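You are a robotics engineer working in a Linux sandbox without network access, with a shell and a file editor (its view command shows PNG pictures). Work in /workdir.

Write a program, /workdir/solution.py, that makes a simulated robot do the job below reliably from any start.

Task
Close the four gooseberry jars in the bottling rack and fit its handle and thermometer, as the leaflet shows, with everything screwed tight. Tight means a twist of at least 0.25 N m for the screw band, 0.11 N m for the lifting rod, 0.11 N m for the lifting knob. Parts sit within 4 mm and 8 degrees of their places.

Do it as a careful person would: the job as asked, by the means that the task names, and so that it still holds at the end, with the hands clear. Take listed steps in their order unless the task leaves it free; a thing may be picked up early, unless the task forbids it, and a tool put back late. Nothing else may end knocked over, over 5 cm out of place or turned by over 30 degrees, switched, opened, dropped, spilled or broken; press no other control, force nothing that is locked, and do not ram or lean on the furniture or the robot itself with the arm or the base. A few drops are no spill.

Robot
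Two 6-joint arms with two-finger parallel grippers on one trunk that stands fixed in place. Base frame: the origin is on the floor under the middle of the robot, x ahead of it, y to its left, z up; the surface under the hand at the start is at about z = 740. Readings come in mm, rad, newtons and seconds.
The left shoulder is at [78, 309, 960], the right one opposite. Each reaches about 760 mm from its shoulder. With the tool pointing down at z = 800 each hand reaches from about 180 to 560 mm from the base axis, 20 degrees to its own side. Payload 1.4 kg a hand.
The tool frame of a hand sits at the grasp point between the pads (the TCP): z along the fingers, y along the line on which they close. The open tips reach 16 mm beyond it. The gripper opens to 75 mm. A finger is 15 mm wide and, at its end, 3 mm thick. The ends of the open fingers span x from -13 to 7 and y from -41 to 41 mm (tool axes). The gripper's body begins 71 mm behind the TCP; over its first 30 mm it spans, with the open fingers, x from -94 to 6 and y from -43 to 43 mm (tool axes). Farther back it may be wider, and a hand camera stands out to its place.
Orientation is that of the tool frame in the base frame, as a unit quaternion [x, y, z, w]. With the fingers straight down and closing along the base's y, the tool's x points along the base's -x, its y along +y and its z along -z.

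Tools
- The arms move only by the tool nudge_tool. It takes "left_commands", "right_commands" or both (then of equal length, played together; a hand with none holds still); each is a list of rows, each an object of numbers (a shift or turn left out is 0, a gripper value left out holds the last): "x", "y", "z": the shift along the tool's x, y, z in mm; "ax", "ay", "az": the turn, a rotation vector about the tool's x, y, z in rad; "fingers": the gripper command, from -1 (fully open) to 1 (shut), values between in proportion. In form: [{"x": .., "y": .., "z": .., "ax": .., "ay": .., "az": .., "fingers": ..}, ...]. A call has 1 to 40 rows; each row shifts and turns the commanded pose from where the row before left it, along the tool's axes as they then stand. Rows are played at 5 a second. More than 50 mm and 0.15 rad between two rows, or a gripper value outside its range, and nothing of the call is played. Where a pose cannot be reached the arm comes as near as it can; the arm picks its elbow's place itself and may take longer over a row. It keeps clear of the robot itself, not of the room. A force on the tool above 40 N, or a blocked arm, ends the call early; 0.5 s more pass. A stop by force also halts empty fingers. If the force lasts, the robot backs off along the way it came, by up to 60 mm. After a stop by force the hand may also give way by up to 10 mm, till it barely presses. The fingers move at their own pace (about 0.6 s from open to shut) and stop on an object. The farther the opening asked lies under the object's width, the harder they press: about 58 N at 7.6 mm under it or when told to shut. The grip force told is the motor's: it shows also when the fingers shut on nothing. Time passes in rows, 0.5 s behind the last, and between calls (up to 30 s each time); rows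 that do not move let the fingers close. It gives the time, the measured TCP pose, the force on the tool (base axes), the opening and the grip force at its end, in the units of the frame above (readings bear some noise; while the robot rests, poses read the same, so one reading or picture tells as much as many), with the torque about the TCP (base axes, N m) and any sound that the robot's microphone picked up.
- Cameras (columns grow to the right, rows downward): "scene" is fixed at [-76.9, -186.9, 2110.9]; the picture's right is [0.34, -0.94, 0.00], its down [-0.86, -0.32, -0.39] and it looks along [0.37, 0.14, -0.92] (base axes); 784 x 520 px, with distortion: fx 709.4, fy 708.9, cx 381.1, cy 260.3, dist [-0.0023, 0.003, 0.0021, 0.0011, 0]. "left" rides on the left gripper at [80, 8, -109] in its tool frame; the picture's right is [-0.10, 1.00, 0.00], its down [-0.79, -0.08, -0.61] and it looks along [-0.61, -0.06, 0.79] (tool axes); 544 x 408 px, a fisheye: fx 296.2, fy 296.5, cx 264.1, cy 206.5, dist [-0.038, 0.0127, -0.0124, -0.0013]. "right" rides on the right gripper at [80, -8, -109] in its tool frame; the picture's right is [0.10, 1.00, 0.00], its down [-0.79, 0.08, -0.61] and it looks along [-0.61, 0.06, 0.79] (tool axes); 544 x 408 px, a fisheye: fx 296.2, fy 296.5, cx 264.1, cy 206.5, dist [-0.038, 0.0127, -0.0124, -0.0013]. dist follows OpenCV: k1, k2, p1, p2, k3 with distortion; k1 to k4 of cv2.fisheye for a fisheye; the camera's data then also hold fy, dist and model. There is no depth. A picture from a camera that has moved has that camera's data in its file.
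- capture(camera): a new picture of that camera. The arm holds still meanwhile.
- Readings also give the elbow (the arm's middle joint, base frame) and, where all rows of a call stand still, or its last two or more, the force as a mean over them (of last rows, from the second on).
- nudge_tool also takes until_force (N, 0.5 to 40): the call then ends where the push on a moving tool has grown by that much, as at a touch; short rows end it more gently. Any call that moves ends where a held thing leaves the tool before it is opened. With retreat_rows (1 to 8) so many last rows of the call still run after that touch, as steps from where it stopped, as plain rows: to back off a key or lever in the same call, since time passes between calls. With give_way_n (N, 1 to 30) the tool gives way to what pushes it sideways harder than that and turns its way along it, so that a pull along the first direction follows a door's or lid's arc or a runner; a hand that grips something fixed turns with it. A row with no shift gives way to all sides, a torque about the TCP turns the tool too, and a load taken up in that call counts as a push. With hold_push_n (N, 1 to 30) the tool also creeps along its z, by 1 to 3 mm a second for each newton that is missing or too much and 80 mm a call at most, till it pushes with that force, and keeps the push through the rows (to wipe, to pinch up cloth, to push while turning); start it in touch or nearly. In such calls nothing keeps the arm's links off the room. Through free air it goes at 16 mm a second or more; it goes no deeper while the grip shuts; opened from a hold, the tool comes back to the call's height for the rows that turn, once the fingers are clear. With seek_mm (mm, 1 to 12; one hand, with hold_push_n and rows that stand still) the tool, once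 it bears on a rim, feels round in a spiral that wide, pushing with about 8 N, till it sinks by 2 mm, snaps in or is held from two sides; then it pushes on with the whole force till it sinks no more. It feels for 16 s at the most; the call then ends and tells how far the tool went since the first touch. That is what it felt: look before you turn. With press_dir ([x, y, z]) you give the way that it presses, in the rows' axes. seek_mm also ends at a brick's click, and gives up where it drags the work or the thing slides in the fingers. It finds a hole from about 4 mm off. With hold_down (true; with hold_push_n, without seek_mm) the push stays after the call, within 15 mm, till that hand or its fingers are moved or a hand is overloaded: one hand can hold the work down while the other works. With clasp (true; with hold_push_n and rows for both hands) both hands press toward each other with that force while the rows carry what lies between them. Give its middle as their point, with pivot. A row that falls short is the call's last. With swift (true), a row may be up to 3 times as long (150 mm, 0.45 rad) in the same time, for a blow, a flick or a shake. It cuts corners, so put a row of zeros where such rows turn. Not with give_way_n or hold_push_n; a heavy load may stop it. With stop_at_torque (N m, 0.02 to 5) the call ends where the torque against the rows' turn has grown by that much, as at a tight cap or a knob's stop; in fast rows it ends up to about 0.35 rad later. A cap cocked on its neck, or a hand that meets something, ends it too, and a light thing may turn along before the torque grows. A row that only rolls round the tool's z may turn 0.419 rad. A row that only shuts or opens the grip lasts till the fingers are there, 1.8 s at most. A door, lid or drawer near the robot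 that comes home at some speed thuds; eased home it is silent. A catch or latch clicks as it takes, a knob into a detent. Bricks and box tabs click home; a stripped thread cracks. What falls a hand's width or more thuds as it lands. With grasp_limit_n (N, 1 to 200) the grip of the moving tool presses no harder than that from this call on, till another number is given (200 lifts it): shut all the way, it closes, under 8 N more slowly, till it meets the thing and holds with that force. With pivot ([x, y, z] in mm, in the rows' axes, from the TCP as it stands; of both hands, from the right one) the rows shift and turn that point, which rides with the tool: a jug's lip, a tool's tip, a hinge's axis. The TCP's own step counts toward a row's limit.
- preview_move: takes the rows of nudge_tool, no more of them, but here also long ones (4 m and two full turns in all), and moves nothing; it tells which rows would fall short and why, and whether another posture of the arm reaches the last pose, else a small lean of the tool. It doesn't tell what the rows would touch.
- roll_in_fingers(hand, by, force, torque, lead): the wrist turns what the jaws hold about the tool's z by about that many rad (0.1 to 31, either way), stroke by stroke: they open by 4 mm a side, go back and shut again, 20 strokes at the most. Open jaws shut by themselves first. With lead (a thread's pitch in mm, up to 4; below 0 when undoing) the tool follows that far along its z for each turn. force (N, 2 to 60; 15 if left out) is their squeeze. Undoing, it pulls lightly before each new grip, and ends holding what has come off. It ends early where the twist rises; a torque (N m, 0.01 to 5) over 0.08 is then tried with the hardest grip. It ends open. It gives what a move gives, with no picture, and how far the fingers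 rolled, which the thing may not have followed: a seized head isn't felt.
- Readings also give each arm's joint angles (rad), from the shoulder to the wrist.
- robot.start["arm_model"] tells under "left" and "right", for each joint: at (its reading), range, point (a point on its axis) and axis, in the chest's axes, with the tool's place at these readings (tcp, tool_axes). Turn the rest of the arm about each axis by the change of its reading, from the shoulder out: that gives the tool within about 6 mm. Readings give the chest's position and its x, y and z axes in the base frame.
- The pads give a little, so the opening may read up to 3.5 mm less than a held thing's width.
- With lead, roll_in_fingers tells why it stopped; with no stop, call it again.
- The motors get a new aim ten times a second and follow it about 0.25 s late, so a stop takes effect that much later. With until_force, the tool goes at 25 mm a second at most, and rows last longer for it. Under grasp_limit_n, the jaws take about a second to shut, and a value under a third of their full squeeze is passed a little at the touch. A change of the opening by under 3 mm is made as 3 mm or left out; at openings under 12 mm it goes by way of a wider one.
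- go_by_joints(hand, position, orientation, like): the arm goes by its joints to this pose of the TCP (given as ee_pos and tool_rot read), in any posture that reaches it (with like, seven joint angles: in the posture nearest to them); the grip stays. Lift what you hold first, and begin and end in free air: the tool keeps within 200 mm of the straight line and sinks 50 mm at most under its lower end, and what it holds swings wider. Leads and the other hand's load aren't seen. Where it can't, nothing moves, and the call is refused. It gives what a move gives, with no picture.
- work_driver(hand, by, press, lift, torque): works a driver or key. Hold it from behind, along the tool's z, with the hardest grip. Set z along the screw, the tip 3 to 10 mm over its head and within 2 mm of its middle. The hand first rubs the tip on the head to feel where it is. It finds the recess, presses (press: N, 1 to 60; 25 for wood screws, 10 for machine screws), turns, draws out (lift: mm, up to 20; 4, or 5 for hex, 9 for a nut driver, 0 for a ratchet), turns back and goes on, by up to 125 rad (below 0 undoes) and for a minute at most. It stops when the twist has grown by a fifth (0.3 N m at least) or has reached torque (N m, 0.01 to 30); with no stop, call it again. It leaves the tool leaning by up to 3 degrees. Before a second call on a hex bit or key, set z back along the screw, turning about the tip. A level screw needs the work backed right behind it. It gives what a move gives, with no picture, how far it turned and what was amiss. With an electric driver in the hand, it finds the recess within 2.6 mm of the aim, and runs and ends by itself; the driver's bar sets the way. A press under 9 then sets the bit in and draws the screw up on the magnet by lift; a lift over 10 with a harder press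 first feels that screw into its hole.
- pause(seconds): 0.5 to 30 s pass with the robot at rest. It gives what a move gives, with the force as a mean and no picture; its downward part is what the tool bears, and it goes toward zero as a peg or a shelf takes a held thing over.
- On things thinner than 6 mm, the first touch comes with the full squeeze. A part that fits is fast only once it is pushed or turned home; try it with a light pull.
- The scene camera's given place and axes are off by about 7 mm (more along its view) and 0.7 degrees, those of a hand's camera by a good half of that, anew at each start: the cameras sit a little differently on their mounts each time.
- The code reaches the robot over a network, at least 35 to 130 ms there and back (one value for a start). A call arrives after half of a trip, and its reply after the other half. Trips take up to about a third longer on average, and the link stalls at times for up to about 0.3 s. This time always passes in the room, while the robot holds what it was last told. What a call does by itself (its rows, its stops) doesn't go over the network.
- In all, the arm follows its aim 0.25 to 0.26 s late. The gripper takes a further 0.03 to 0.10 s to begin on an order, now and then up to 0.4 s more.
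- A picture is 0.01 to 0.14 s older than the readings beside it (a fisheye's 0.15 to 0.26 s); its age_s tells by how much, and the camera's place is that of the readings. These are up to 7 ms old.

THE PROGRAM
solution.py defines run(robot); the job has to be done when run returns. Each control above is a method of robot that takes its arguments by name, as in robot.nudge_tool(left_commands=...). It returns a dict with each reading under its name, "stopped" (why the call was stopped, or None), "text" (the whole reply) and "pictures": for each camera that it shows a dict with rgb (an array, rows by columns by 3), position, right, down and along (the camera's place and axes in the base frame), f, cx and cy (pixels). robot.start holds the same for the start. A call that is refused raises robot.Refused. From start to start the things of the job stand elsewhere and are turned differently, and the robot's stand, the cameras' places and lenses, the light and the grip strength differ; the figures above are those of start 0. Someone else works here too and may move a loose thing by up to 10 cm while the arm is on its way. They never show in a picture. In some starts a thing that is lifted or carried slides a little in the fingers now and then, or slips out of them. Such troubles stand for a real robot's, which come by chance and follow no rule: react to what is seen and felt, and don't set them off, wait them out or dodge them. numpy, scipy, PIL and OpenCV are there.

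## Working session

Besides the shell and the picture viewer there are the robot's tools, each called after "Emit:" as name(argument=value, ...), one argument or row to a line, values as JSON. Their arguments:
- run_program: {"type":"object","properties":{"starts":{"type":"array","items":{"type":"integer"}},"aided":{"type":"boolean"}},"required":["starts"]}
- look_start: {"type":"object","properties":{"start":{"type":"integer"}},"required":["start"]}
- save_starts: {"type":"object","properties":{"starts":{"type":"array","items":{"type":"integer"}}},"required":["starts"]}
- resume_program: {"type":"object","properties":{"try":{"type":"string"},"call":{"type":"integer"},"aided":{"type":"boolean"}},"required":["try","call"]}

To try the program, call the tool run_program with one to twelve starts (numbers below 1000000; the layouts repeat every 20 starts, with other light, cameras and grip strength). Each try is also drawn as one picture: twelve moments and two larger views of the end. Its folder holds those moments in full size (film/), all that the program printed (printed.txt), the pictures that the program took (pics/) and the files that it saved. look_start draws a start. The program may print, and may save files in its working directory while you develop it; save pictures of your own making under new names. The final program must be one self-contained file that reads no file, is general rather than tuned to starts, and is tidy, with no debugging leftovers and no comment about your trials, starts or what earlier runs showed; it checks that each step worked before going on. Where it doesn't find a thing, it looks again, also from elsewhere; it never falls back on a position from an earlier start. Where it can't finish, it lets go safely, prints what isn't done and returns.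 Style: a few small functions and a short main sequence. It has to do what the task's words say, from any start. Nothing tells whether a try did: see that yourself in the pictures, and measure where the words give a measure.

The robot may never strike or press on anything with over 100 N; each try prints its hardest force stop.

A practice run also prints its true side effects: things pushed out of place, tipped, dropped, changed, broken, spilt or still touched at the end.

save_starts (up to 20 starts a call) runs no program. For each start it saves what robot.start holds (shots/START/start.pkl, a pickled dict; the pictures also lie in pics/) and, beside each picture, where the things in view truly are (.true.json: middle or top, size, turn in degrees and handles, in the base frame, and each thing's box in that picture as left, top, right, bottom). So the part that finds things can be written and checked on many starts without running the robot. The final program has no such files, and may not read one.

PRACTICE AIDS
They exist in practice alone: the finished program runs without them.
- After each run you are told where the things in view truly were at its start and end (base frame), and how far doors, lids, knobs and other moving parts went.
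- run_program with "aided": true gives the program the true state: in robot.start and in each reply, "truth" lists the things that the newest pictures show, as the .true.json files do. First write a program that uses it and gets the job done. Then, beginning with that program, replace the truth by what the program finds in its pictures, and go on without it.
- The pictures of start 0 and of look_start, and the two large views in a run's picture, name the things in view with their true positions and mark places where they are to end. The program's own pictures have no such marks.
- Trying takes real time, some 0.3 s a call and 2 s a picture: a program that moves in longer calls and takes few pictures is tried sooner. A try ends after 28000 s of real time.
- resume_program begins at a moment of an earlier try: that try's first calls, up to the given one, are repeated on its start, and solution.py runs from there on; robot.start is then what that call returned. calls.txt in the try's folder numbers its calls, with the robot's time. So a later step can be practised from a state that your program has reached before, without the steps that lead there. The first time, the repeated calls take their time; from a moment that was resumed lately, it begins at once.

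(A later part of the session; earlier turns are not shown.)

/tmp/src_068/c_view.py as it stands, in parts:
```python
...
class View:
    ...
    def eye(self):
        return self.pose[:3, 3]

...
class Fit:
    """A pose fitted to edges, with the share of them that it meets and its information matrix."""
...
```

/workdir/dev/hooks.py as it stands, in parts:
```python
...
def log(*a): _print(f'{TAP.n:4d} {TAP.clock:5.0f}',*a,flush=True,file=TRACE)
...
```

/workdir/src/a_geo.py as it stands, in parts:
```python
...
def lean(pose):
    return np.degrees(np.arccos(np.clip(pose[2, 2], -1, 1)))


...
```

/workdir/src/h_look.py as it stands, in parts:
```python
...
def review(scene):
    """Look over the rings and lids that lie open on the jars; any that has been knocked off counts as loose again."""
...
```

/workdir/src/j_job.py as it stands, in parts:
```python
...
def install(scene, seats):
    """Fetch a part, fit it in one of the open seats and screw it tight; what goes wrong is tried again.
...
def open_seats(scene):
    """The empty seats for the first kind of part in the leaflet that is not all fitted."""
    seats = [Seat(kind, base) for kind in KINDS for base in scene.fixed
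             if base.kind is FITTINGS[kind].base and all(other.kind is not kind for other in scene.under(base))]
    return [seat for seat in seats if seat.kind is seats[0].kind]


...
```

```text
                                                                                   ~^^^^^^^^^^^^^
  File "solution.py", line 2373, in run_
    TAP=Tap(robot);o(TAP);log('end cpu',round(time.process_time()))
                   ~^^^^^
  File "solution.py", line 2190, in run
    if install(scene, open_seats(scene)):
       ~~~~~~~^^^^^^^^^^^^^^^^^^^^^^^^^^
  File "solution.py", line 2235, in <lambda>
    name=f.__name__.rstrip('_');orig=globals()[name];globals()[name]=lambda *a,**k:f(orig,*a,**k)
                                                                                   ~^^^^^^^^^^^^^
  File "solution.py", line 2406, in install_
    r=o(s,seats)
  File "solution.py", line 2235, in <lambda>
    name=f.__name__.rstrip('_');orig=globals()[name];globals()[name]=lambda *a,**k:f(orig,*a,**k)
                                                                                   ~^^^^^^^^^^^^^
  File "solution.py", line 2351, in install_
    try: return o(s,seats)
                ~^^^^^^^^^
  File "solution.py", line 2145, in install
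    seat = bring(scene, thing, seats)
  File "solution.py", line 2070, in bring
    take(scene, leg, thing, views)
    ~~~~^^^^^^^^^^^^^^^^^^^^^^^^^^
  File "solution.py", line 2235, in <lambda>
    name=f.__name__.rstrip('_');orig=globals()[name];globals()[name]=lambda *a,**k:f(orig,*a,**k)
                                                                                   ~^^^^^^^^^^^^^
  File "solution.py", line 2290, in take_
    log('  leg',leg.arm.side[0],'hold',HOLDS[t.kind].index(leg.hold),f'cost {leg.cost:.1f} to',leg.end[:3,3]);o(s,leg,t,V)
                                                                                                              ~^^^^^^^^^^^
  File "solution.py", line 1828, in take
    pinch(arm, hold)
    ~~~~~^^^^^^^^^^^
  File "solution.py", line 1814, in pinch
    arm.grip(0, grasp_limit_n=hold.force)
    ~~~~~~~~^^^^^^^^^^^^^^^^^^^^^^^^^^^^^
  File "solution.py", line 2312, in _grip2
    if traceback.extract_stack()[-2].namein ('centre_ring','pinch'): log('  grip w',self.width)
       ^^^^^^^^^^^^^^^^^^^^^^^^^^^^^^^^^^^^
AttributeError: 'FrameSummary' object has no attribute 'namein'. Did you mean: 'name'?

start 98: the program crashed; ended at 186 s after 77 calls; force stops 0; side effects: br jar1 is still touched; picture: runs/069_start98/film.png
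truly, at the start (base frame, mm): bottling rack middle [467.0, -28.0, 765.0], turned -88.0 degrees; gooseberry jar middle [308.0, -170.0, 781.0], turned 126.0 degrees; rubber ring middle [335.0, 135.0, 764.0], turned -90.0 degrees; glass lid middle [329.0, 376.0, 751.0], turned 54.0 degrees; gooseberry jar middle [449.0, -213.0, 786.0], turned 1.0 degrees; rubber ring middle [410.0, 135.0, 764.0], turned -90.0 degrees; glass lid middle [410.0, 210.0, 761.0], turned -90.0 degrees; gooseberry jar middle [621.0, -414.0, 776.0], turned 101.0 degrees; rubber ring middle [485.0, 135.0, 764.0], turned -90.0 degrees; glass lid middle [485.0, 210.0, 761.0], turned -90.0 degrees; gooseberry jar middle [627.0, -257.0, 782.0], turned 138.0 degrees; rubber ring middle [560.0, 135.0, 764.0], turned -90.0 degrees; glass lid middle [604.0, 34.0, 751.0], turned -110.0 degrees; bottling thermometer middle [560.0, 285.0, 821.0], turned -90.0 degrees; screw band middle [299.0, -315.0, 760.0], turned -4.0 degrees; screw band middle [410.0, -342.0, 760.0], turned -89.0 degrees
truly, at the end (base frame, mm): bottling rack middle [467.0, -28.0, 765.0], turned -88.0 degrees; gooseberry jar middle [308.0, -170.0, 781.0], turned 126.0 degrees; rubber ring middle [335.0, 135.0, 764.0], turned -90.0 degrees; glass lid middle [329.0, 376.0, 751.0], turned 54.0 degrees; gooseberry jar middle [449.0, -214.0, 786.0], turned 1.0 degrees; rubber ring middle [410.0, 135.0, 764.0], turned -90.0 degrees; glass lid middle [410.0, 210.0, 761.0], turned -90.0 degrees; gooseberry jar middle [621.0, -414.0, 776.0], turned 101.0 degrees; rubber ring middle [485.0, 135.0, 764.0], turned -90.0 degrees; glass lid middle [485.0, 210.0, 761.0], turned -90.0 degrees; gooseberry jar middle [627.0, -257.0, 782.0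], turned 138.0 degrees; rubber ring middle [560.0, 135.0, 764.0], turned -90.0 degrees; glass lid middle [604.0, 34.0, 751.0], turned -110.0 degrees; bottling thermometer middle [560.0, 285.0, 821.0], turned -90.0 degrees; screw band middle [299.0, -315.0, 760.0], turned -4.0 degrees; screw band middle [410.0, -342.0, 760.0], turned -89.0 degrees
ile "<frozen runpy>", line 88, in _run_code
  File "solution.py", line 2235, in <lambda>
    name=f.__name__.rstrip('_');orig=globals()[name];globals()[name]=lambda *a,**k:f(orig,*a,**k)
                                                                                   ~^^^^^^^^^^^^^
  File "solution.py", line 2373, in run_
    TAP=Tap(robot);o(TAP);log('end cpu',round(time.process_time()))
                   ~^^^^^
  File "solution.py", line 2190, in run
    if install(scene, open_seats(scene)):
       ~~~~~~~^^^^^^^^^^^^^^^^^^^^^^^^^^
  File "solution.py", line 2235, in <lambda>
    name=f.__name__.rstrip('_');orig=globals()[name];globals()[name]=lambda *a,**k:f(orig,*a,**k)
                                                                                   ~^^^^^^^^^^^^^
  File "solution.py", line 2406, in install_
    r=o(s,seats)
  File "solution.py", line 2235, in <lambda>
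    name=f.__name__.rstrip('_');orig=globals()[name];globals()[name]=lambda *a,**k:f(orig,*a,**k)
                                                                                   ~^^^^^^^^^^^^^
  File "solution.py", line 2351, in install_
    try: return o(s,seats)
                ~^^^^^^^^^
  File "solution.py", line 2145, in install
    seat = bring(scene, thing, seats)
  File "solution.py", line 2070, in bring
    take(scene, leg, thing, views)
    ~~~~^^^^^^^^^^^^^^^^^^^^^^^^^^
  File "solution.py", line 2235, in <lambda>
    name=f.__name__.rstrip('_');orig=globals()[name];globals()[name]=lambda *a,**k:f(orig,*a,**k)
                                                                                   ~^^^^^^^^^^^^^
  File "solution.py", line 2290, in take_
    log('  leg',leg.arm.side[0],'hold',HOLDS[t.kind].index(leg.hold),f'cost {leg.cost:.1f} to',leg.end[:3,3]);o(s,leg,t,V)
                                                                                                              ~^^^^^^^^^^^
  File "solution.py", line 1828, in take
    pinch(arm, hold)
    ~~~~~^^^^^^^^^^^
  File "solution.py", line 1814, in pinch
    arm.grip(0, grasp_limit_n=hold.force)
    ~~~~~~~~^^^^^^^^^^^^^^^^^^^^^^^^^^^^^
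  File "solution.py", line 2312, in _grip2
    if traceback.extract_stack()[-2].namein ('centre_ring','pinch'): log('  grip w',self.width)
       ^^^^^^^^^^^^^^^^^^^^^^^^^^^^^^^^^^^^
AttributeError: 'FrameSummary' object has no attribute 'namein'. Did you mean: 'name'?

start 87: the program crashed; ended at 208 s after 78 calls; force stops 0; side effects: br ring1 is still touched; picture: runs/069_start87/film.png
truly, at the start (base frame, mm): bottling rack middle [509.0, 61.0, 765.0], turned -86.0 degrees; gooseberry jar middle [380.0, -137.0, 786.0], turned -82.0 degrees; rubber ring middle [385.0, 235.0, 764.0], turned -90.0 degrees; glass lid middle [652.0, 317.0, 761.0], turned -133.0 degrees; gooseberry jar middle [510.0, -36.0, 773.0], turned -1.0 degrees; rubber ring middle [460.0, 235.0, 764.0], turned -90.0 degrees; glass lid middle [460.0, 310.0, 761.0], turned -90.0 degrees; gooseberry jar middle [716.0, -142.0, 776.0], turned 46.0 degrees; rubber ring middle [535.0, 235.0, 764.0], turned -90.0 degrees; glass lid middle [535.0, 310.0, 761.0], turned -90.0 degrees; gooseberry jar middle [620.0, -137.0, 786.0], turned -90.0 degrees; rubber ring middle [610.0, 235.0, 764.0], turned -90.0 degrees; glass lid middle [671.0, 459.0, 751.0], turned 66.0 degrees; bottling thermometer middle [610.0, 385.0, 821.0], turned -90.0 degrees; screw band middle [359.0, -11.0, 750.0], turned 42.0 degrees; screw band middle [460.0, -233.0, 760.0], turned -90.0 degrees
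truly, at the end (base frame, mm): bottling rack middle [509.0, 61.0, 765.0], turned -86.0 degrees; gooseberry jar middle [380.0, -137.0, 786.0], turned -82.0 degrees; rubber ring middle [385.0, 235.0, 764.0], turned -90.0 degrees; glass lid middle [652.0, 317.0, 761.0], turned -133.0 degrees; gooseberry jar middle [510.0, -36.0, 773.0], turned -1.0 degrees; rubber ring middle [460.0, 233.0, 766.0], turned -88.0 degrees; glass lid middle [460.0, 310.0, 761.0], turned -90.0 degrees; gooseberry jar middle [716.0, -142.0, 776.0], turned 46.0 degrees; rubber ring middle [535.0, 235.0, 764.0], turned -90.0 degrees; glass lid middle [535.0, 310.0, 761.0], turned -90.0 degrees; gooseberry jar middle [620.0, -137.0, 786.0], turned -90.0 degrees; rubber ring middle [610.0, 235.0, 764.0], turned -90.0 degrees; glass lid middle [671.0, 459.0, 751.0], turned 66.0 degrees; bottling thermometer middle [610.0, 385.0, 821.0], turned -90.0 degrees; screw band middle [359.0, -11.0, 750.0], turned 42.0 degrees; screw band middle [460.0, -233.0, 760.0], turned -90.0 degrees
Traceback (most recent call last):
  File "solution.py", line 2235, in <lambda>
    name=f.__name__.rstrip('_');orig=globals()[name];globals()[name]=lambda *a,**k:f(orig,*a,**k)
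                                                                                   ~^^^^^^^^^^^^^
  File "solution.py", line 2373, in run_
    TAP=Tap(robot);o(TAP);log('end cpu',round(time.process_time()))
                   ~^^^^^
  File "solution.py", line 2188, in run
    get_bearings(scene)
    ~~~~~~~~~~~~^^^^^^^
  File "solution.py", line 2235, in <lambda>
    name=f.__name__.rstrip('_');orig=globals()[name];globals()[name]=lambda *a,**k:f(orig,*a,**k)
                                                                                   ~^^^^^^^^^^^^^
  File "solution.py", line 2398, in get_bearings_
    try: bring(s,t,[seat]);break
         ~~~~~^^^^^^^^^^^^
  File "solution.py", line 2070, in bring
    take(scene, leg, thing, views)
    ~~~~^^^^^^^^^^^^^^^^^^^^^^^^^^
  File "solution.py", line 2235, in <lambda>
    name=f.__name__.rstrip('_');orig=globals()[name];globals()[name]=lambda *a,**k:f(orig,*a,**k)
                                                                                   ~^^^^^^^^^^^^^
  File "solution.py", line 2290, in take_
    log('  leg',leg.arm.side[0],'hold',HOLDS[t.kind].index(leg.hold),f'cost {leg.cost:.1f} to',leg.end[:3,3]);o(s,leg,t,V)
                                                                                                              ~^^^^^^^^^^^
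  File "solution.py", line 1828, in take
    pinch(arm, hold)
    ~~~~~^^^^^^^^^^^
  File "solution.py", line 1814, in pinch
    arm.grip(0, grasp_limit_n=hold.force)
    ~~~~~~~~^^^^^^^^^^^^^^^^^^^^^^^^^^^^^
  File "solution.py", line 2312, in _grip2
    if traceback.extract_stack()[-2].namein ('centre_ring','pinch'): log('  grip w',self.width)
       ^^^^^^^^^^^^^^^^^^^^^^^^^^^^^^^^^^^^
AttributeError: 'FrameSummary' object has no attribute 'namein'. Did you mean: 'name'?

start 91: the program crashed; ended at 199 s after 79 calls; force stops 0; side effects: bottling board l is still touched; br ring1 is still touched; picture: runs/069_start91/film.png
truly, at the start (base frame, mm): bottling rack middle [516.0, -75.0, 765.0], turned -84.0 degrees; gooseberry jar middle [664.0, -138.0, 776.0], turned 0.0 degrees; rubber ring middle [391.0, 108.0, 764.0], turned -84.0 degrees; glass lid middle [395.0, 329.0, 751.0], turned -74.0 degrees; gooseberry jar middle [349.0, -415.0, 786.0], turned 10.0 degrees; rubber ring middle [466.0, 117.0, 764.0], turned -84.0 degrees; glass lid middle [457.0, 191.0, 761.0], turned -84.0 degrees; gooseberry jar middle [391.0, -284.0, 786.0], turned 24.0 degrees; rubber ring middle [540.0, 125.0, 764.0], turned -84.0 degrees; glass lid middle [532.0, 200.0, 761.0], turned -84.0 degrees; gooseberry jar middle [353.0, -164.0, 776.0], turned -18.0 degrees; rubber ring middle [615.0, 134.0, 764.0], turned -84.0 degrees; glass lid middle [339.0, 221.0, 761.0], turned -84.0 degrees; bottling thermometer middle [598.0, 283.0, 821.0], turned -84.0 degrees; screw band middle [639.0, -458.0, 750.0], turned 16.0 degrees; screw band middle [457.0, -397.0, 760.0], turned -85.0 degrees
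truly, at the end (base frame, mm): bottling rack middle [516.0, -75.0, 765.0], turned -84.0 degrees; gooseberry jar middle [664.0, -138.0, 776.0], turned 0.0 degrees; rubber ring middle [391.0, 109.0, 764.0], turned -84.0 degrees; glass lid middle [395.0, 329.0, 751.0], turned -74.0 degrees; gooseberry jar middle [349.0, -415.0, 786.0], turned 10.0 degrees; rubber ring middle [466.0, 118.0, 765.0], turned -83.0 degrees; glass lid middle [457.0, 191.0, 761.0], turned -84.0 degrees; gooseberry jar middle [391.0, -284.0, 786.0], turned 24.0 degrees; rubber ring middle [540.0, 125.0, 764.0], turned -84.0 degrees; glass lid middle [532.0, 200.0, 761.0], turned -84.0 degrees; gooseberry jar middle [353.0, -164.0, 776.0], turned -18.0 degrees; rubber ring middle [615.0, 134.0, 764.0], turned -84.0 degrees; glass lid middle [339.0, 221.0, 761.0], turned -84.0 degrees; bottling thermometer middle [598.0, 283.0, 821.0], turned -84.0 degrees; screw band middle [639.0, -458.0, 750.0], turned 16.0 degrees; screw band middle [457.0, -397.0, 760.0], turned -85.0 degrees
Traceback (most recent call last):
  File "solution.py", line 2235, in <lambda>
    name=f.__name__.rstrip('_');orig=globals()[name];globals()[name]=lambda *a,**k:f(orig,*a,**k)
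                                                                                   ~^^^^^^^^^^^^^
  File "solution.py", line 2373, in run_
    TAP=Tap(robot);o(TAP);log('end cpu',round(time.process_time()))
                   ~^^^^^
  File "solution.py", line 2188, in run
    get_bearings(scene)
    ~~~~~~~~~~~~^^^^^^^
  File "solution.py", line 2235, in <lambda>
    name=f.__name__.rstrip('_');orig=globals()[name];globals()[name]=lambda *a,**k:f(orig,*a,**k)
                                                                                   ~^^^^^^^^^^^^^
  File "solution.py", line 2398, in get_bearings_
    try: bring(s,t,[seat]);break
         ~~~~~^^^^^^^^^^^^
  File "solution.py", line 2070, in bring
    take(scene, leg, thing, views)
    ~~~~^^^^^^^^^^^^^^^^^^^^^^^^^^
  File "solution.py", line 2235, in <lambda>
    name=f.__name__.rstrip('_');orig=globals()[name];globals()[name]=lambda *a,**k:f(orig,*a,**k)
                                                                                   ~^^^^^^^^^^^^^
  File "solution.py", line 2290, in take_
    log('  leg',leg.arm.side[0],'hold',HOLDS[t.kind].index(leg.hold),f'cost {leg.cost:.1f} to',leg.end[:3,3]);o(s,leg,t,V)
                                                                                                              ~^^^^^^^^^^^
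  File "solution.py", line 1828, in take
    pinch(arm, hold)
    ~~~~~^^^^^^^^^^^
  File "solution.py", line 1814, in pinch
    arm.grip(0, grasp_limit_n=hold.force)
    ~~~~~~~~^^^^^^^^^^^^^^^^^^^^^^^^^^^^^
  File "solution.py", line 2312, in _grip2
    if traceback.extract_stack()[-2].namein ('centre_ring','pinch'): log('  grip w',self.width)
       ^^^^^^^^^^^^^^^^^^^^^^^^^^^^^^^^^^^^
AttributeError: 'FrameSummary' object has no attribute 'namein'. Did you mean: 'name'?

start 96: the program crashed; ended at 192 s after 77 calls; force stops 0; side effects: br ring0 is still touched; picture: runs/069_start96/film.png
truly, at the start (base frame, mm): bottling rack middle [511.0, -197.0, 765.0], turned -88.0 degrees; gooseberry jar middle [446.0, -582.0, 776.0], turned -54.0 degrees; rubber ring middle [385.0, -15.0, 764.0], turned -90.0 degrees; glass lid middle [651.0, -148.0, 751.0], turned -98.0 degrees; gooseberry jar middle [481.0, -355.0, 786.0], turned -84.0 degrees; rubber ring middle [460.0, -15.0, 764.0], turned -90.0 degrees; glass lid middle [460.0, 60.0, 761.0], turned -90.0 degrees; gooseberry jar middle [693.0, -376.0, 776.0], turned 173.0 degrees; rubber ring middle [535.0, -15.0, 764.0], turned -90.0 degrees; glass lid middle [535.0, 60.0, 761.0], turned -90.0 degrees; gooseberry jar middle [361.0, -211.0, 776.0], turned 135.0 degrees; rubber ring middle [610.0, -15.0, 764.0], turned -90.0 degrees; glass lid middle [603.0, 216.0, 751.0], turned -144.0 degrees; bottling thermometer middle [610.0, 135.0, 821.0], turned -90.0 degrees; screw band middle [679.0, -554.0, 750.0], turned -19.0 degrees; screw band middle [460.0, -483.0, 760.0], turned -90.0 degrees
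truly, at the end (base frame, mm): bottling rack middle [511.0, -197.0, 765.0], turned -88.0 degrees; gooseberry jar middle [446.0, -582.0, 776.0], turned -54.0 degrees; rubber ring middle [385.0, -13.0, 766.0], turned -92.0 degrees; glass lid middle [651.0, -148.0, 751.0], turned -98.0 degrees; gooseberry jar middle [481.0, -355.0, 786.0], turned -84.0 degrees; rubber ring middle [460.0, -15.0, 764.0], turned -90.0 degrees; glass lid middle [460.0, 60.0, 761.0], turned -90.0 degrees; gooseberry jar middle [693.0, -376.0, 776.0], turned 173.0 degrees; rubber ring middle [535.0, -15.0, 764.0], turned -90.0 degrees; glass lid middle [535.0, 60.0, 761.0], turned -90.0 degrees; gooseberry jar middle [361.0, -211.0, 776.0], turned 135.0 degrees; rubber ring middle [610.0, -15.0, 764.0], turned -90.0 degrees; glass lid middle [603.0, 216.0, 751.0], turned -144.0 degrees; bottling thermometer middle [610.0, 135.0, 821.0], turned -90.0 degrees; screw band middle [679.0, -554.0, 750.0], turned -19.0 degrees; screw band middle [460.0, -483.0, 760.0], turned -90.0 degrees
Traceback (most recent call last):
  File "solution.py", line 2235, in <lambda>
    name=f.__name__.rstrip('_');orig=globals()[name];globals()[name]=lambda *a,**k:f(orig,*a,**k)
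                                                                                   ~^^^^^^^^^^^^^
  File "solution.py", line 2373, in run_
    TAP=Tap(robot);o(TAP);log('end cpu',round(time.process_time()))
                   ~^^^^^
  File "solution.py", line 2188, in run
    get_bearings(scene)
    ~~~~~~~~~~~~^^^^^^^
  File "solution.py", line 2235, in <lambda>
    name=f.__name__.rstrip('_');orig=globals()[name];globals()[name]=lambda *a,**k:f(orig,*a,**k)
                                                                                   ~^^^^^^^^^^^^^
  File "solution.py", line 2398, in get_bearings_
    try: bring(s,t,[seat]);break
         ~~~~~^^^^^^^^^^^^
  File "solution.py", line 2070, in bring
    take(scene, leg, thing, views)
    ~~~~^^^^^^^^^^^^^^^^^^^^^^^^^^
  File "solution.py", line 2235, in <lambda>
    name=f.__name__.rstrip('_');orig=globals()[name];globals()[name]=lambda *a,**k:f(orig,*a,**k)
                                                                                   ~^^^^^^^^^^^^^
  File "solution.py", line 2290, in take_
    log('  leg',leg.arm.side[0],'hold',HOLDS[t.kind].index(leg.hold),f'cost {leg.cost:.1f} to',leg.end[:3,3]);o(s,leg,t,V)
                                                                                                              ~^^^^^^^^^^^
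  File "solution.py", line 1828, in take
    pinch(arm, hold)
    ~~~~~^^^^^^^^^^^
  File "solution.py", line 1814, in pinch
    arm.grip(0, grasp_limit_n=hold.force)
    ~~~~~~~~^^^^^^^^^^^^^^^^^^^^^^^^^^^^^
  File "solution.py", line 2312, in _grip2
    if traceback.extract_stack()[-2].namein ('centre_ring','pinch'): log('  grip w',self.width)
       ^^^^^^^^^^^^^^^^^^^^^^^^^^^^^^^^^^^^
AttributeError: 'FrameSummary' object has no attribute 'namein'. Did you mean: 'name'?

start 80: the program crashed; ended at 183 s after 77 calls; force stops 0; side effects: bottling board l is still touched; br ring1 is still touched; picture: runs/069_start80/film.png
truly, at the start (base frame, mm): bottling rack middle [437.0, -76.0, 765.0], turned -94.0 degrees; gooseberry jar middle [324.0, -470.0, 776.0], turned 68.0 degrees; rubber ring middle [285.0, 85.0, 764.0], turned -90.0 degrees; glass lid middle [255.0, 27.0, 752.0], turned 80.0 degrees; gooseberry jar middle [611.0, -277.0, 776.0], turned 149.0 degrees; rubber ring middle [360.0, 85.0, 764.0], turned -90.0 degrees; glass lid middle [360.0, 160.0, 761.0], turned -90.0 degrees; gooseberry jar middle [527.0, -476.0, 776.0], turned 65.0 degrees; rubber ring middle [435.0, 85.0, 764.0], turned -90.0 degrees; glass lid middle [435.0, 160.0, 761.0], turned -90.0 degrees; gooseberry jar middle [249.0, -190.0, 776.0], turned -98.0 degrees; rubber ring middle [510.0, 85.0, 764.0], turned -90.0 degrees; glass lid middle [380.0, 293.0, 752.0], turned -110.0 degrees; bottling thermometer middle [510.0, 235.0, 821.0], turned -90.0 degrees; screw band middle [257.0, -346.0, 760.0], turned -45.0 degrees; screw band middle [360.0, -383.0, 760.0], turned -90.0 degrees
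truly, at the end (base frame, mm): bottling rack middle [437.0, -76.0, 765.0], turned -94.0 degrees; gooseberry jar middle [324.0, -470.0, 776.0], turned 68.0 degrees; rubber ring middle [285.0, 85.0, 764.0], turned -90.0 degrees; glass lid middle [255.0, 27.0, 752.0], turned 80.0 degrees; gooseberry jar middle [611.0, -277.0, 776.0], turned 149.0 degrees; rubber ring middle [360.0, 85.0, 764.0], turned -90.0 degrees; glass lid middle [360.0, 160.0, 761.0], turned -90.0 degrees; gooseberry jar middle [527.0, -476.0, 776.0], turned 65.0 degrees; rubber ring middle [435.0, 85.0, 764.0], turned -90.0 degrees; glass lid middle [435.0, 160.0, 761.0], turned -90.0 degrees; gooseberry jar middle [249.0, -190.0, 776.0], turned -98.0 degrees; rubber ring middle [510.0, 85.0, 764.0], turned -90.0 degrees; glass lid middle [380.0, 293.0, 752.0], turned -110.0 degrees; bottling thermometer middle [510.0, 235.0, 821.0], turned -90.0 degrees; screw band middle [257.0, -346.0, 760.0], turned -45.0 degrees; screw band middle [360.0, -383.0, 760.0], turned -90.0 degrees
Traceback (most recent call last):
  File "solution.py", line 2235, in <lambda>
    name=f.__name__.rstrip('_');orig=globals()[name];globals()[name]=lambda *a,**k:f(orig,*a,**k)
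                                                                                   ~^^^^^^^^^^^^^
  File "solution.py", line 2373, in run_
    TAP=Tap(robot);o(TAP);log('end cpu',round(time.process_time()))
                   ~^^^^^
  File "solution.py", line 2188, in run
    get_bearings(scene)
    ~~~~~~~~~~~~^^^^^^^
  File "solution.py", line 2235, in <lambda>
    name=f.__name__.rstrip('_');orig=globals()[name];globals()[name]=lambda *a,**k:f(orig,*a,**k)
                                                                                   ~^^^^^^^^^^^^^
  File "solution.py", line 2398, in get_bearings_
    try: bring(s,t,[seat]);break
         ~~~~~^^^^^^^^^^^^
  File "solution.py", line 2070, in bring
    take(scene, leg, thing, views)
    ~~~~^^^^^^^^^^^^^^^^^^^^^^^^^^
  File "solution.py", line 2235, in <lambda>
    name=f.__name__.rstrip('_');orig=globals()[name];globals()[name]=lambda *a,**k:f(orig,*a,**k)
                                                                                   ~^^^^^^^^^^^^^
  File "solution.py", line 2290, in take_
    log('  leg',leg.arm.side[0],'hold',HOLDS[t.kind].index(leg.hold),f'cost {leg.cost:.1f} to',leg.end[:3,3]);o(s,leg,t,V)
                                                                                                              ~^^^^^^^^^^^
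  File "solution.py", line 1828, in take
    pinch(arm, hold)
    ~~~~~^^^^^^^^^^^
  File "solution.py", line 1814, in pinch
    arm.grip(0, grasp_limit_n=hold.force)
    ~~~~~~~~^^^^^^^^^^^^^^^^^^^^^^^^^^^^^
  File "solution.py", line 2312, in _grip2
    if traceback.extract_stack()[-2].namein ('centre_ring','pinch'): log('  grip w',self.width)
       ^^^^^^^^^^^^^^^^^^^^^^^^^^^^^^^^^^^^
AttributeError: 'FrameSummary' object has no attribute 'namein'. Did you mean: 'name'?

start 82: the program crashed; ended at 187 s after 77 calls; force stops 0; side effects: bottling board l is still touched; br ring1 is still touched; picture: runs/069_start82/film.png
truly, at the start (base frame, mm): bottling rack middle [492.0, -180.0, 765.0], turned -99.0 degrees; gooseberry jar middle [388.0, -350.0, 786.0], turned -111.0 degrees; rubber ring middle [385.0, -15.0, 764.0], turned -90.0 degrees; glass lid middle [512.0, 145.0, 761.0], turned 94.0 degrees; gooseberry jar middle [370.0, -576.0, 776.0], turned -171.0 degrees; rubber ring middle [460.0, -15.0, 764.0], turned -90.0 degrees; glass lid middle [460.0, 60.0, 761.0], turned -90.0 degrees; gooseberry jar middle [594.0, -266.0, 766.0], turned -89.0 degrees; rubber ring middle [535.0, -15.0, 764.0], turned -90.0 degrees; glass lid middle [535.0, 60.0, 761.0], turned -90.0 degrees; gooseberry jar middle [569.0, -549.0, 776.0], turned 118.0 degrees; rubber ring middle [610.0, -15.0, 764.0], turned -90.0 degrees; glass lid middle [532.0, 222.0, 751.0], turned 162.0 degrees; bottling thermometer middle [610.0, 135.0, 821.0], turned -90.0 degrees; screw band middle [385.0, -480.0, 760.0], turned -87.0 degrees; screw band middle [465.0, -476.0, 760.0], turned -87.0 degrees
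truly, at the end (base frame, mm): bottling rack middle [492.0, -180.0, 765.0], turned -99.0 degrees; gooseberry jar middle [388.0, -350.0, 786.0], turned -111.0 degrees; rubber ring middle [385.0, -15.0, 764.0], turned -90.0 degrees; glass lid middle [512.0, 145.0, 761.0], turned 94.0 degrees; gooseberry jar middle [370.0, -576.0, 776.0], turned -171.0 degrees; rubber ring middle [460.0, -14.0, 764.0], turned -90.0 degrees; glass lid middle [460.0, 60.0, 761.0], turned -90.0 degrees; gooseberry jar middle [594.0, -266.0, 766.0], turned -89.0 degrees; rubber ring middle [535.0, -15.0, 764.0], turned -90.0 degrees; glass lid middle [535.0, 60.0, 761.0], turned -90.0 degrees; gooseberry jar middle [569.0, -549.0, 776.0], turned 118.0 degrees; rubber ring middle [610.0, -15.0, 764.0], turned -90.0 degrees; glass lid middle [532.0, 222.0, 751.0], turned 162.0 degrees; bottling thermometer middle [610.0, 135.0, 821.0], turned -90.0 degrees; screw band middle [385.0, -480.0, 760.0], turned -87.0 degrees; screw band middle [465.0, -476.0, 760.0], turned -87.0 degrees
Traceback (most recent call last):
  File "solution.py", line 2235, in <lambda>
    name=f.__name__.rstrip('_');orig=globals()[name];globals()[name]=lambda *a,**k:f(orig,*a,**k)
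                                                                                   ~^^^^^^^^^^^^^
  File "solution.py", line 2373, in run_
    TAP=Tap(robot);o(TAP);log('end cpu',round(time.process_time()))
                   ~^^^^^
  File "solution.py", line 2188, in run
    get_bearings(scene)
    ~~~~~~~~~~~~^^^^^^^
  File "solution.py", line 2235, in <lambda>
    name=f.__name__.rstrip('_');orig=globals()[name];globals()[name]=lambda *a,**k:f(orig,*a,**k)
                                                                                   ~^^^^^^^^^^^^^
  File "solution.py", line 2398, in get_bearings_
    try: bring(s,t,[seat]);break
         ~~~~~^^^^^^^^^^^^
  File "solution.py", line 2070, in bring
    take(scene, leg, thing, views)
    ~~~~^^^^^^^^^^^^^^^^^^^^^^^^^^
  File "solution.py", line 2235, in <lambda>
    name=f.__name__.rstrip('_');orig=globals()[name];globals()[name]=lambda *a,**k:f(orig,*a,**k)
                                                                                   ~^^^^^^^^^^^^^
  File "solution.py", line 2290, in take_
    log('  leg',leg.arm.side[0],'hold',HOLDS[t.kind].index(leg.hold),f'cost {leg.cost:.1f} to',leg.end[:3,3]);o(s,leg,t,V)
                                                                                                              ~^^^^^^^^^^^
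  File "solution.py", line 1828, in take
    pinch(arm, hold)
    ~~~~~^^^^^^^^^^^
  File "solution.py", line 1814, in pinch
    arm.grip(0, grasp_limit_n=hold.force)
    ~~~~~~~~^^^^^^^^^^^^^^^^^^^^^^^^^^^^^
  File "solution.py", line 2312, in _grip2
    if traceback.extract_stack()[-2].namein ('centre_ring','pinch'): log('  grip w',self.width)
       ^^^^^^^^^^^^^^^^^^^^^^^^^^^^^^^^^^^^
AttributeError: 'FrameSummary' object has no attribute 'namein'. Did you mean: 'name'?

start 83: the program crashed; ended at 194 s after 77 calls; force stops 0; side effects: bottling board l is still touched; br ring1 is still touched; picture: runs/069_start83/film.png
truly, at the start (base frame, mm): bottling rack middle [470.0, -125.0, 765.0], turned -92.0 degrees; gooseberry jar middle [302.0, -300.0, 786.0], turned 66.0 degrees; rubber ring middle [335.0, 35.0, 764.0], turned -90.0 degrees; glass lid middle [598.0, 103.0, 761.0], turned 141.0 degrees; gooseberry jar middle [310.0, -195.0, 776.0], turned -134.0 degrees; rubber ring middle [410.0, 35.0, 764.0], turned -90.0 degrees; glass lid middle [410.0, 110.0, 761.0], turned -90.0 degrees; gooseberry jar middle [299.0, -416.0, 786.0], turned -8.0 degrees; rubber ring middle [485.0, 35.0, 764.0], turned -90.0 degrees; glass lid middle [485.0, 110.0, 761.0], turned -90.0 degrees; gooseberry jar middle [316.0, -523.0, 776.0], turned -48.0 degrees; rubber ring middle [560.0, 35.0, 764.0], turned -90.0 degrees; glass lid middle [548.0, 244.0, 754.0], turned -95.0 degrees; bottling thermometer middle [560.0, 185.0, 821.0], turned -90.0 degrees; screw band middle [389.0, -355.0, 760.0], turned -147.0 degrees; screw band middle [410.0, -433.0, 760.0], turned -90.0 degrees
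truly, at the end (base frame, mm): bottling rack middle [470.0, -125.0, 765.0], turned -92.0 degrees; gooseberry jar middle [302.0, -300.0, 786.0], turned 66.0 degrees; rubber ring middle [335.0, 35.0, 764.0], turned -90.0 degrees; glass lid middle [598.0, 103.0, 761.0], turned 141.0 degrees; gooseberry jar middle [310.0, -195.0, 776.0], turned -134.0 degrees; rubber ring middle [411.0, 35.0, 766.0], turned -91.0 degrees; glass lid middle [410.0, 110.0, 761.0], turned -90.0 degrees; gooseberry jar middle [299.0, -416.0, 786.0], turned -8.0 degrees; rubber ring middle [485.0, 35.0, 764.0], turned -90.0 degrees; glass lid middle [485.0, 110.0, 761.0], turned -90.0 degrees; gooseberry jar middle [316.0, -523.0, 776.0], turned -48.0 degrees; rubber ring middle [560.0, 35.0, 764.0], turned -90.0 degrees; glass lid middle [547.0, 245.0, 754.0], turned -95.0 degrees; bottling thermometer middle [560.0, 185.0, 821.0], turned -90.0 degrees; screw band middle [389.0, -355.0, 760.0], turned -147.0 degrees; screw band middle [410.0, -433.0, 760.0], turned -90.0 degrees
Traceback (most recent call last):
  File "solution.py", line 2235, in <lambda>
    name=f.__name__.rstrip('_');orig=globals()[name];globals()[name]=lambda *a,**k:f(orig,*a,**k)
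                                                                                   ~^^^^^^^^^^^^^
  File "solution.py", line 2373, in run_
    TAP=Tap(robot);o(TAP);log('end cpu',round(time.process_time()))
                   ~^^^^^
  File "solution.py", line 2188, in run
    get_bearings(scene)
    ~~~~~~~~~~~~^^^^^^^
  File "solution.py", line 2235, in <lambda>
    name=f.__name__.rstrip('_');orig=globals()[name];globals()[name]=lambda *a,**k:f(orig,*a,**k)
                                                                                   ~^^^^^^^^^^^^^
  File "solution.py", line 2398, in get_bearings_
    try: bring(s,t,[seat]);break
         ~~~~~^^^^^^^^^^^^
  File "solution.py", line 2070, in bring
    take(scene, leg, thing, views)
    ~~~~^^^^^^^^^^^^^^^^^^^^^^^^^^
  File "solution.py", line 2235, in <lambda>
    name=f.__name__.rstrip('_');orig=globals()[name];globals()[name]=lambda *a,**k:f(orig,*a,**k)
                                                                                   ~^^^^^^^^^^^^^
  File "solution.py", line 2290, in take_
    log('  leg',leg.arm.side[0],'hold',HOLDS[t.kind].index(leg.hold),f'cost {leg.cost:.1f} to',leg.end[:3,3]);o(s,leg,t,V)
                                                                                                              ~^^^^^^^^^^^
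  File "solution.py", line 1828, in take
    pinch(arm, hold)
    ~~~~~^^^^^^^^^^^
  File "solution.py", line 1814, in pinch
    arm.grip(0, grasp_limit_n=hold.force)
    ~~~~~~~~^^^^^^^^^^^^^^^^^^^^^^^^^^^^^
  File "solution.py", line 2312, in _grip2
    if traceback.extract_stack()[-2].namein ('centre_ring','pinch'): log('  grip w',self.width)
       ^^^^^^^^^^^^^^^^^^^^^^^^^^^^^^^^^^^^
AttributeError: 'FrameSummary' object has no attribute 'namein'. Did you mean: 'name'?
```

```bash
cd /workdir; N=9000 dev/py /workdir/dev/smoke.py 2>&1 | cut -c1-130 | grep -v "press\|refine\|load w" | tail -40
```

```text
Traceback (most recent call last):
  File "/workdir/dev/smoke.py", line 38, in <module>
    exec(open('/tmp/smoke_case.py').read())
    ~~~~^^^^^^^^^^^^^^^^^^^^^^^^^^^^^^^^^^^
  File "<string>", line 3, in <module>
  File "<string>", line 2235, in <lambda>
  File "<string>", line 2406, in install_
  File "<string>", line 2235, in <lambda>
  File "<string>", line 2351, in install_
  File "<string>", line 2145, in install
  File "<string>", line 2070, in bring
  File "<string>", line 2235, in <lambda>
  File "<string>", line 2290, in take_
  File "<string>", line 1828, in take
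  File "<string>", line 1814, in pinch
  File "<string>", line 2311, in _grip2
  File "<string>", line 364, in grip
  File "<string>", line 2244, in _send2
  File "<string>", line 271, in send
  File "<string>", line 2212, in call
  File "/workdir/dev/smoke.py", line 19, in nudge_tool
    if 'fingers' in r: s.r[h+'_gripper_width']=(1-r['fingers'])*37.5 or s.widths.pop(0)
                                                                        ~~~~~~~~~~~~^^^
IndexError: pop from empty list
```

```bash
cd /workdir; cut -c1-110 /tmp/smoke_start1/trace.txt | grep -v "press\|refine\|load w"| head -20; cat > /tmp/smoke_case.py <<'EOF'
START=94
def fit_pose(V,p,*a,**k): _f(V,p,*a,**k);f=Fit(p,.6,50,np.eye(6));LASTFIT.append(f);return f
def best_shift(V,k,p,S): _b(V,k,p,S);return .5-lean(p)/100,p
s=scene_at('ring',1);M.widths=[14,11,5.5,5.5,43,43]
log(install(s,open_seats(s)));review(s)
s=scene_at('thermometer');M.widths=[16.5]
log(install(s,open_seats(s)),open_seats(s));review(s)
EOF
sed -i 's/^_p=plainness;/_f=fit_pose;_b=best_shift;_p=plainness;/' dev/smoke.py;  N=9000 dev/py /workdir/dev/smoke.py 2>&1 | cut -c1-130 | grep -v "press\|refine\|load w" | tail -40
```

```text
   0     0 == ring cpu 1
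   5     0   leg r hold 2 cost 3.3 to [ 320. -200.  750.]
  11     0   at r pitch 35 [ 0.1 -0.2 -0.3][-0. -0. -0.] F [-0.6  0.   0.9]
  12     0   grip w 14
  16     0   grip w 11
  20     0   grip w 5.5
  34     0   PUT DOWN ring [ 319.9 -199.4  736.9] lean 0
  38     0   leg r hold 0 cost 39.9 to [ 340. -300.  750.]
  45     0   at r pitch 0 [-0.1  0.7 -2. ][ 0.  -0.   0.1] F [-0.6  0.   0.9]
  46     0   grip w 5.5
  59     0   PUT DOWN ring [ 339.9 -300.3  736.6] lean 0
  63     0   leg r hold 0 cost 41.4 to [ 340. -300.  750.]
  70     0   at r pitch 0 [ 0.1  0.  -2.1][ 0. -0.  0.] F [-0.6  0.   0.9]
  71     0   grip w 43
  71     0   let go w 43
  74     0 >>> Trying again: the fingers did not get the ring.
  78     0   leg r hold 0 cost 41.6 to [ 420. -300.  750.]
  85     0   at r pitch 0 [ 0.1  0.  -2.1][ 0. -0.  0.] F [-0.6  0.   0.9]
  86     0   grip w 43
  86     0   let go w 43
Traceback (most recent call last):
  File "/workdir/dev/smoke.py", line 38, in <module>
    exec(open('/tmp/smoke_case.py').read())
    ~~~~^^^^^^^^^^^^^^^^^^^^^^^^^^^^^^^^^^^
  File "<string>", line 5, in <module>
  File "<string>", line 2235, in <lambda>
  File "<string>", line 2406, in install_
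  File "<string>", line 2235, in <lambda>
  File "<string>", line 2351, in install_
  File "<string>", line 2145, in install
  File "<string>", line 2070, in bring
  File "<string>", line 2235, in <lambda>
  File "<string>", line 2290, in take_
  File "<string>", line 1828, in take
  File "<string>", line 1814, in pinch
  File "<string>", line 2311, in _grip2
  File "<string>", line 364, in grip
  File "<string>", line 2244, in _send2
  File "<string>", line 271, in send
  File "<string>", line 2212, in call
  File "/workdir/dev/smoke.py", line 19, in nudge_tool
    if 'fingers' in r: s.r[h+'_gripper_width']=(1-r['fingers'])*37.5 or s.widths.pop(0)
                                                                        ~~~~~~~~~~~~^^^
IndexError: pop from empty list
```

```bash
cd /workdir; sed -i 's/^START=94/START=94\n_pr=press\ndef press(arm,goal,h): return _pr(arm,goal,max(h,0))/' /tmp/smoke_case.py;  N=19000 dev/py /workdir/dev/smoke.py 2>&1 | cut -c1-130 | grep -v "press\|refine\|load w\|  at " | tail -40
```

```text
   5     0   leg r hold 2 cost 3.3 to [ 320. -200.  750.]
  12     0   grip w 14
  16     0   grip w 11
  20     0   grip w 5.5
  32     0   PUT DOWN ring [ 319.9 -199.4  751.9] lean 0
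  36     0   leg r hold 0 cost 0.3 to [489.  -37.2 818. ]
  44     0   grip w 5.5
  49     0   aim [489.  -37.2 818. ] [ 0. -0.  0.] share 0.60
  56     0   stroke r pitch 20 n 18
  58     0   seated 0.55 [0. 0. 0.] 
  63     0   grip w 43
  66     0   grip w 43
  66     0   let go w 43
  70     0   seated 0.55 [0. 0. 0.] 
  74     0   probe True
  74     0   REVIEW ring 0.55 [0. 0. 0.]
  74     0   probe True
  74     0   REVIEW ring 0.55 [0. 0. 0.]
  74     0   probe False
  74     0   REVIEW ring 0.55 [0. 0. 0.]
  74     0   probe False
  74     0   REVIEW ring 0.55 [0. 0. 0.]
  74     0 False
  78     0   REVIEW ring 0.55 [0. 0. 0.]
  78     0   REVIEW ring 0.55 [0. 0. 0.]
   0     0 == thermometer cpu 25
   5     0   leg l hold 0 cost 2.5 to [514.3 -86.1 748. ]
  12     0   grip w 16.5
  20     0   WATCH [ 0.  0. -0.][-0. -0.  0.] foot [0. 0. 0.] share 0.60 pitch 45 sight [-0.5 -0.8  0.4] 
  20     0   aim [514.3 -86.1 748. ] [0. 0. 0.] share 0.60
  26     0   IN  sleeve [514.3 -86.1]
  34     0   WATCH [ 0.  0. -0.][0. 0. 0.] foot [0. 0. 0.] share 0.60 pitch 45 sight [-0.5 -0.8  0.4] 
  34     0   aim [514.3 -86.1 748. ] [0. 0. 0.] share 0.60
  40     0   IN  sleeve [514.3 -86.1]
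  48     0   WATCH [ 0.  0. -0.][-0.  0.  0.] foot [0. 0. 0.] share 0.60 pitch 45 sight [-0.5 -0.8  0.4] 
  48     0   aim [514.3 -86.1 748. ] [0. 0. 0.] share 0.60
  54     0   IN  sleeve [514.3 -86.1]
  58     0   seated 0.55 [0. 0. 0.] 
  58     0 True []
```

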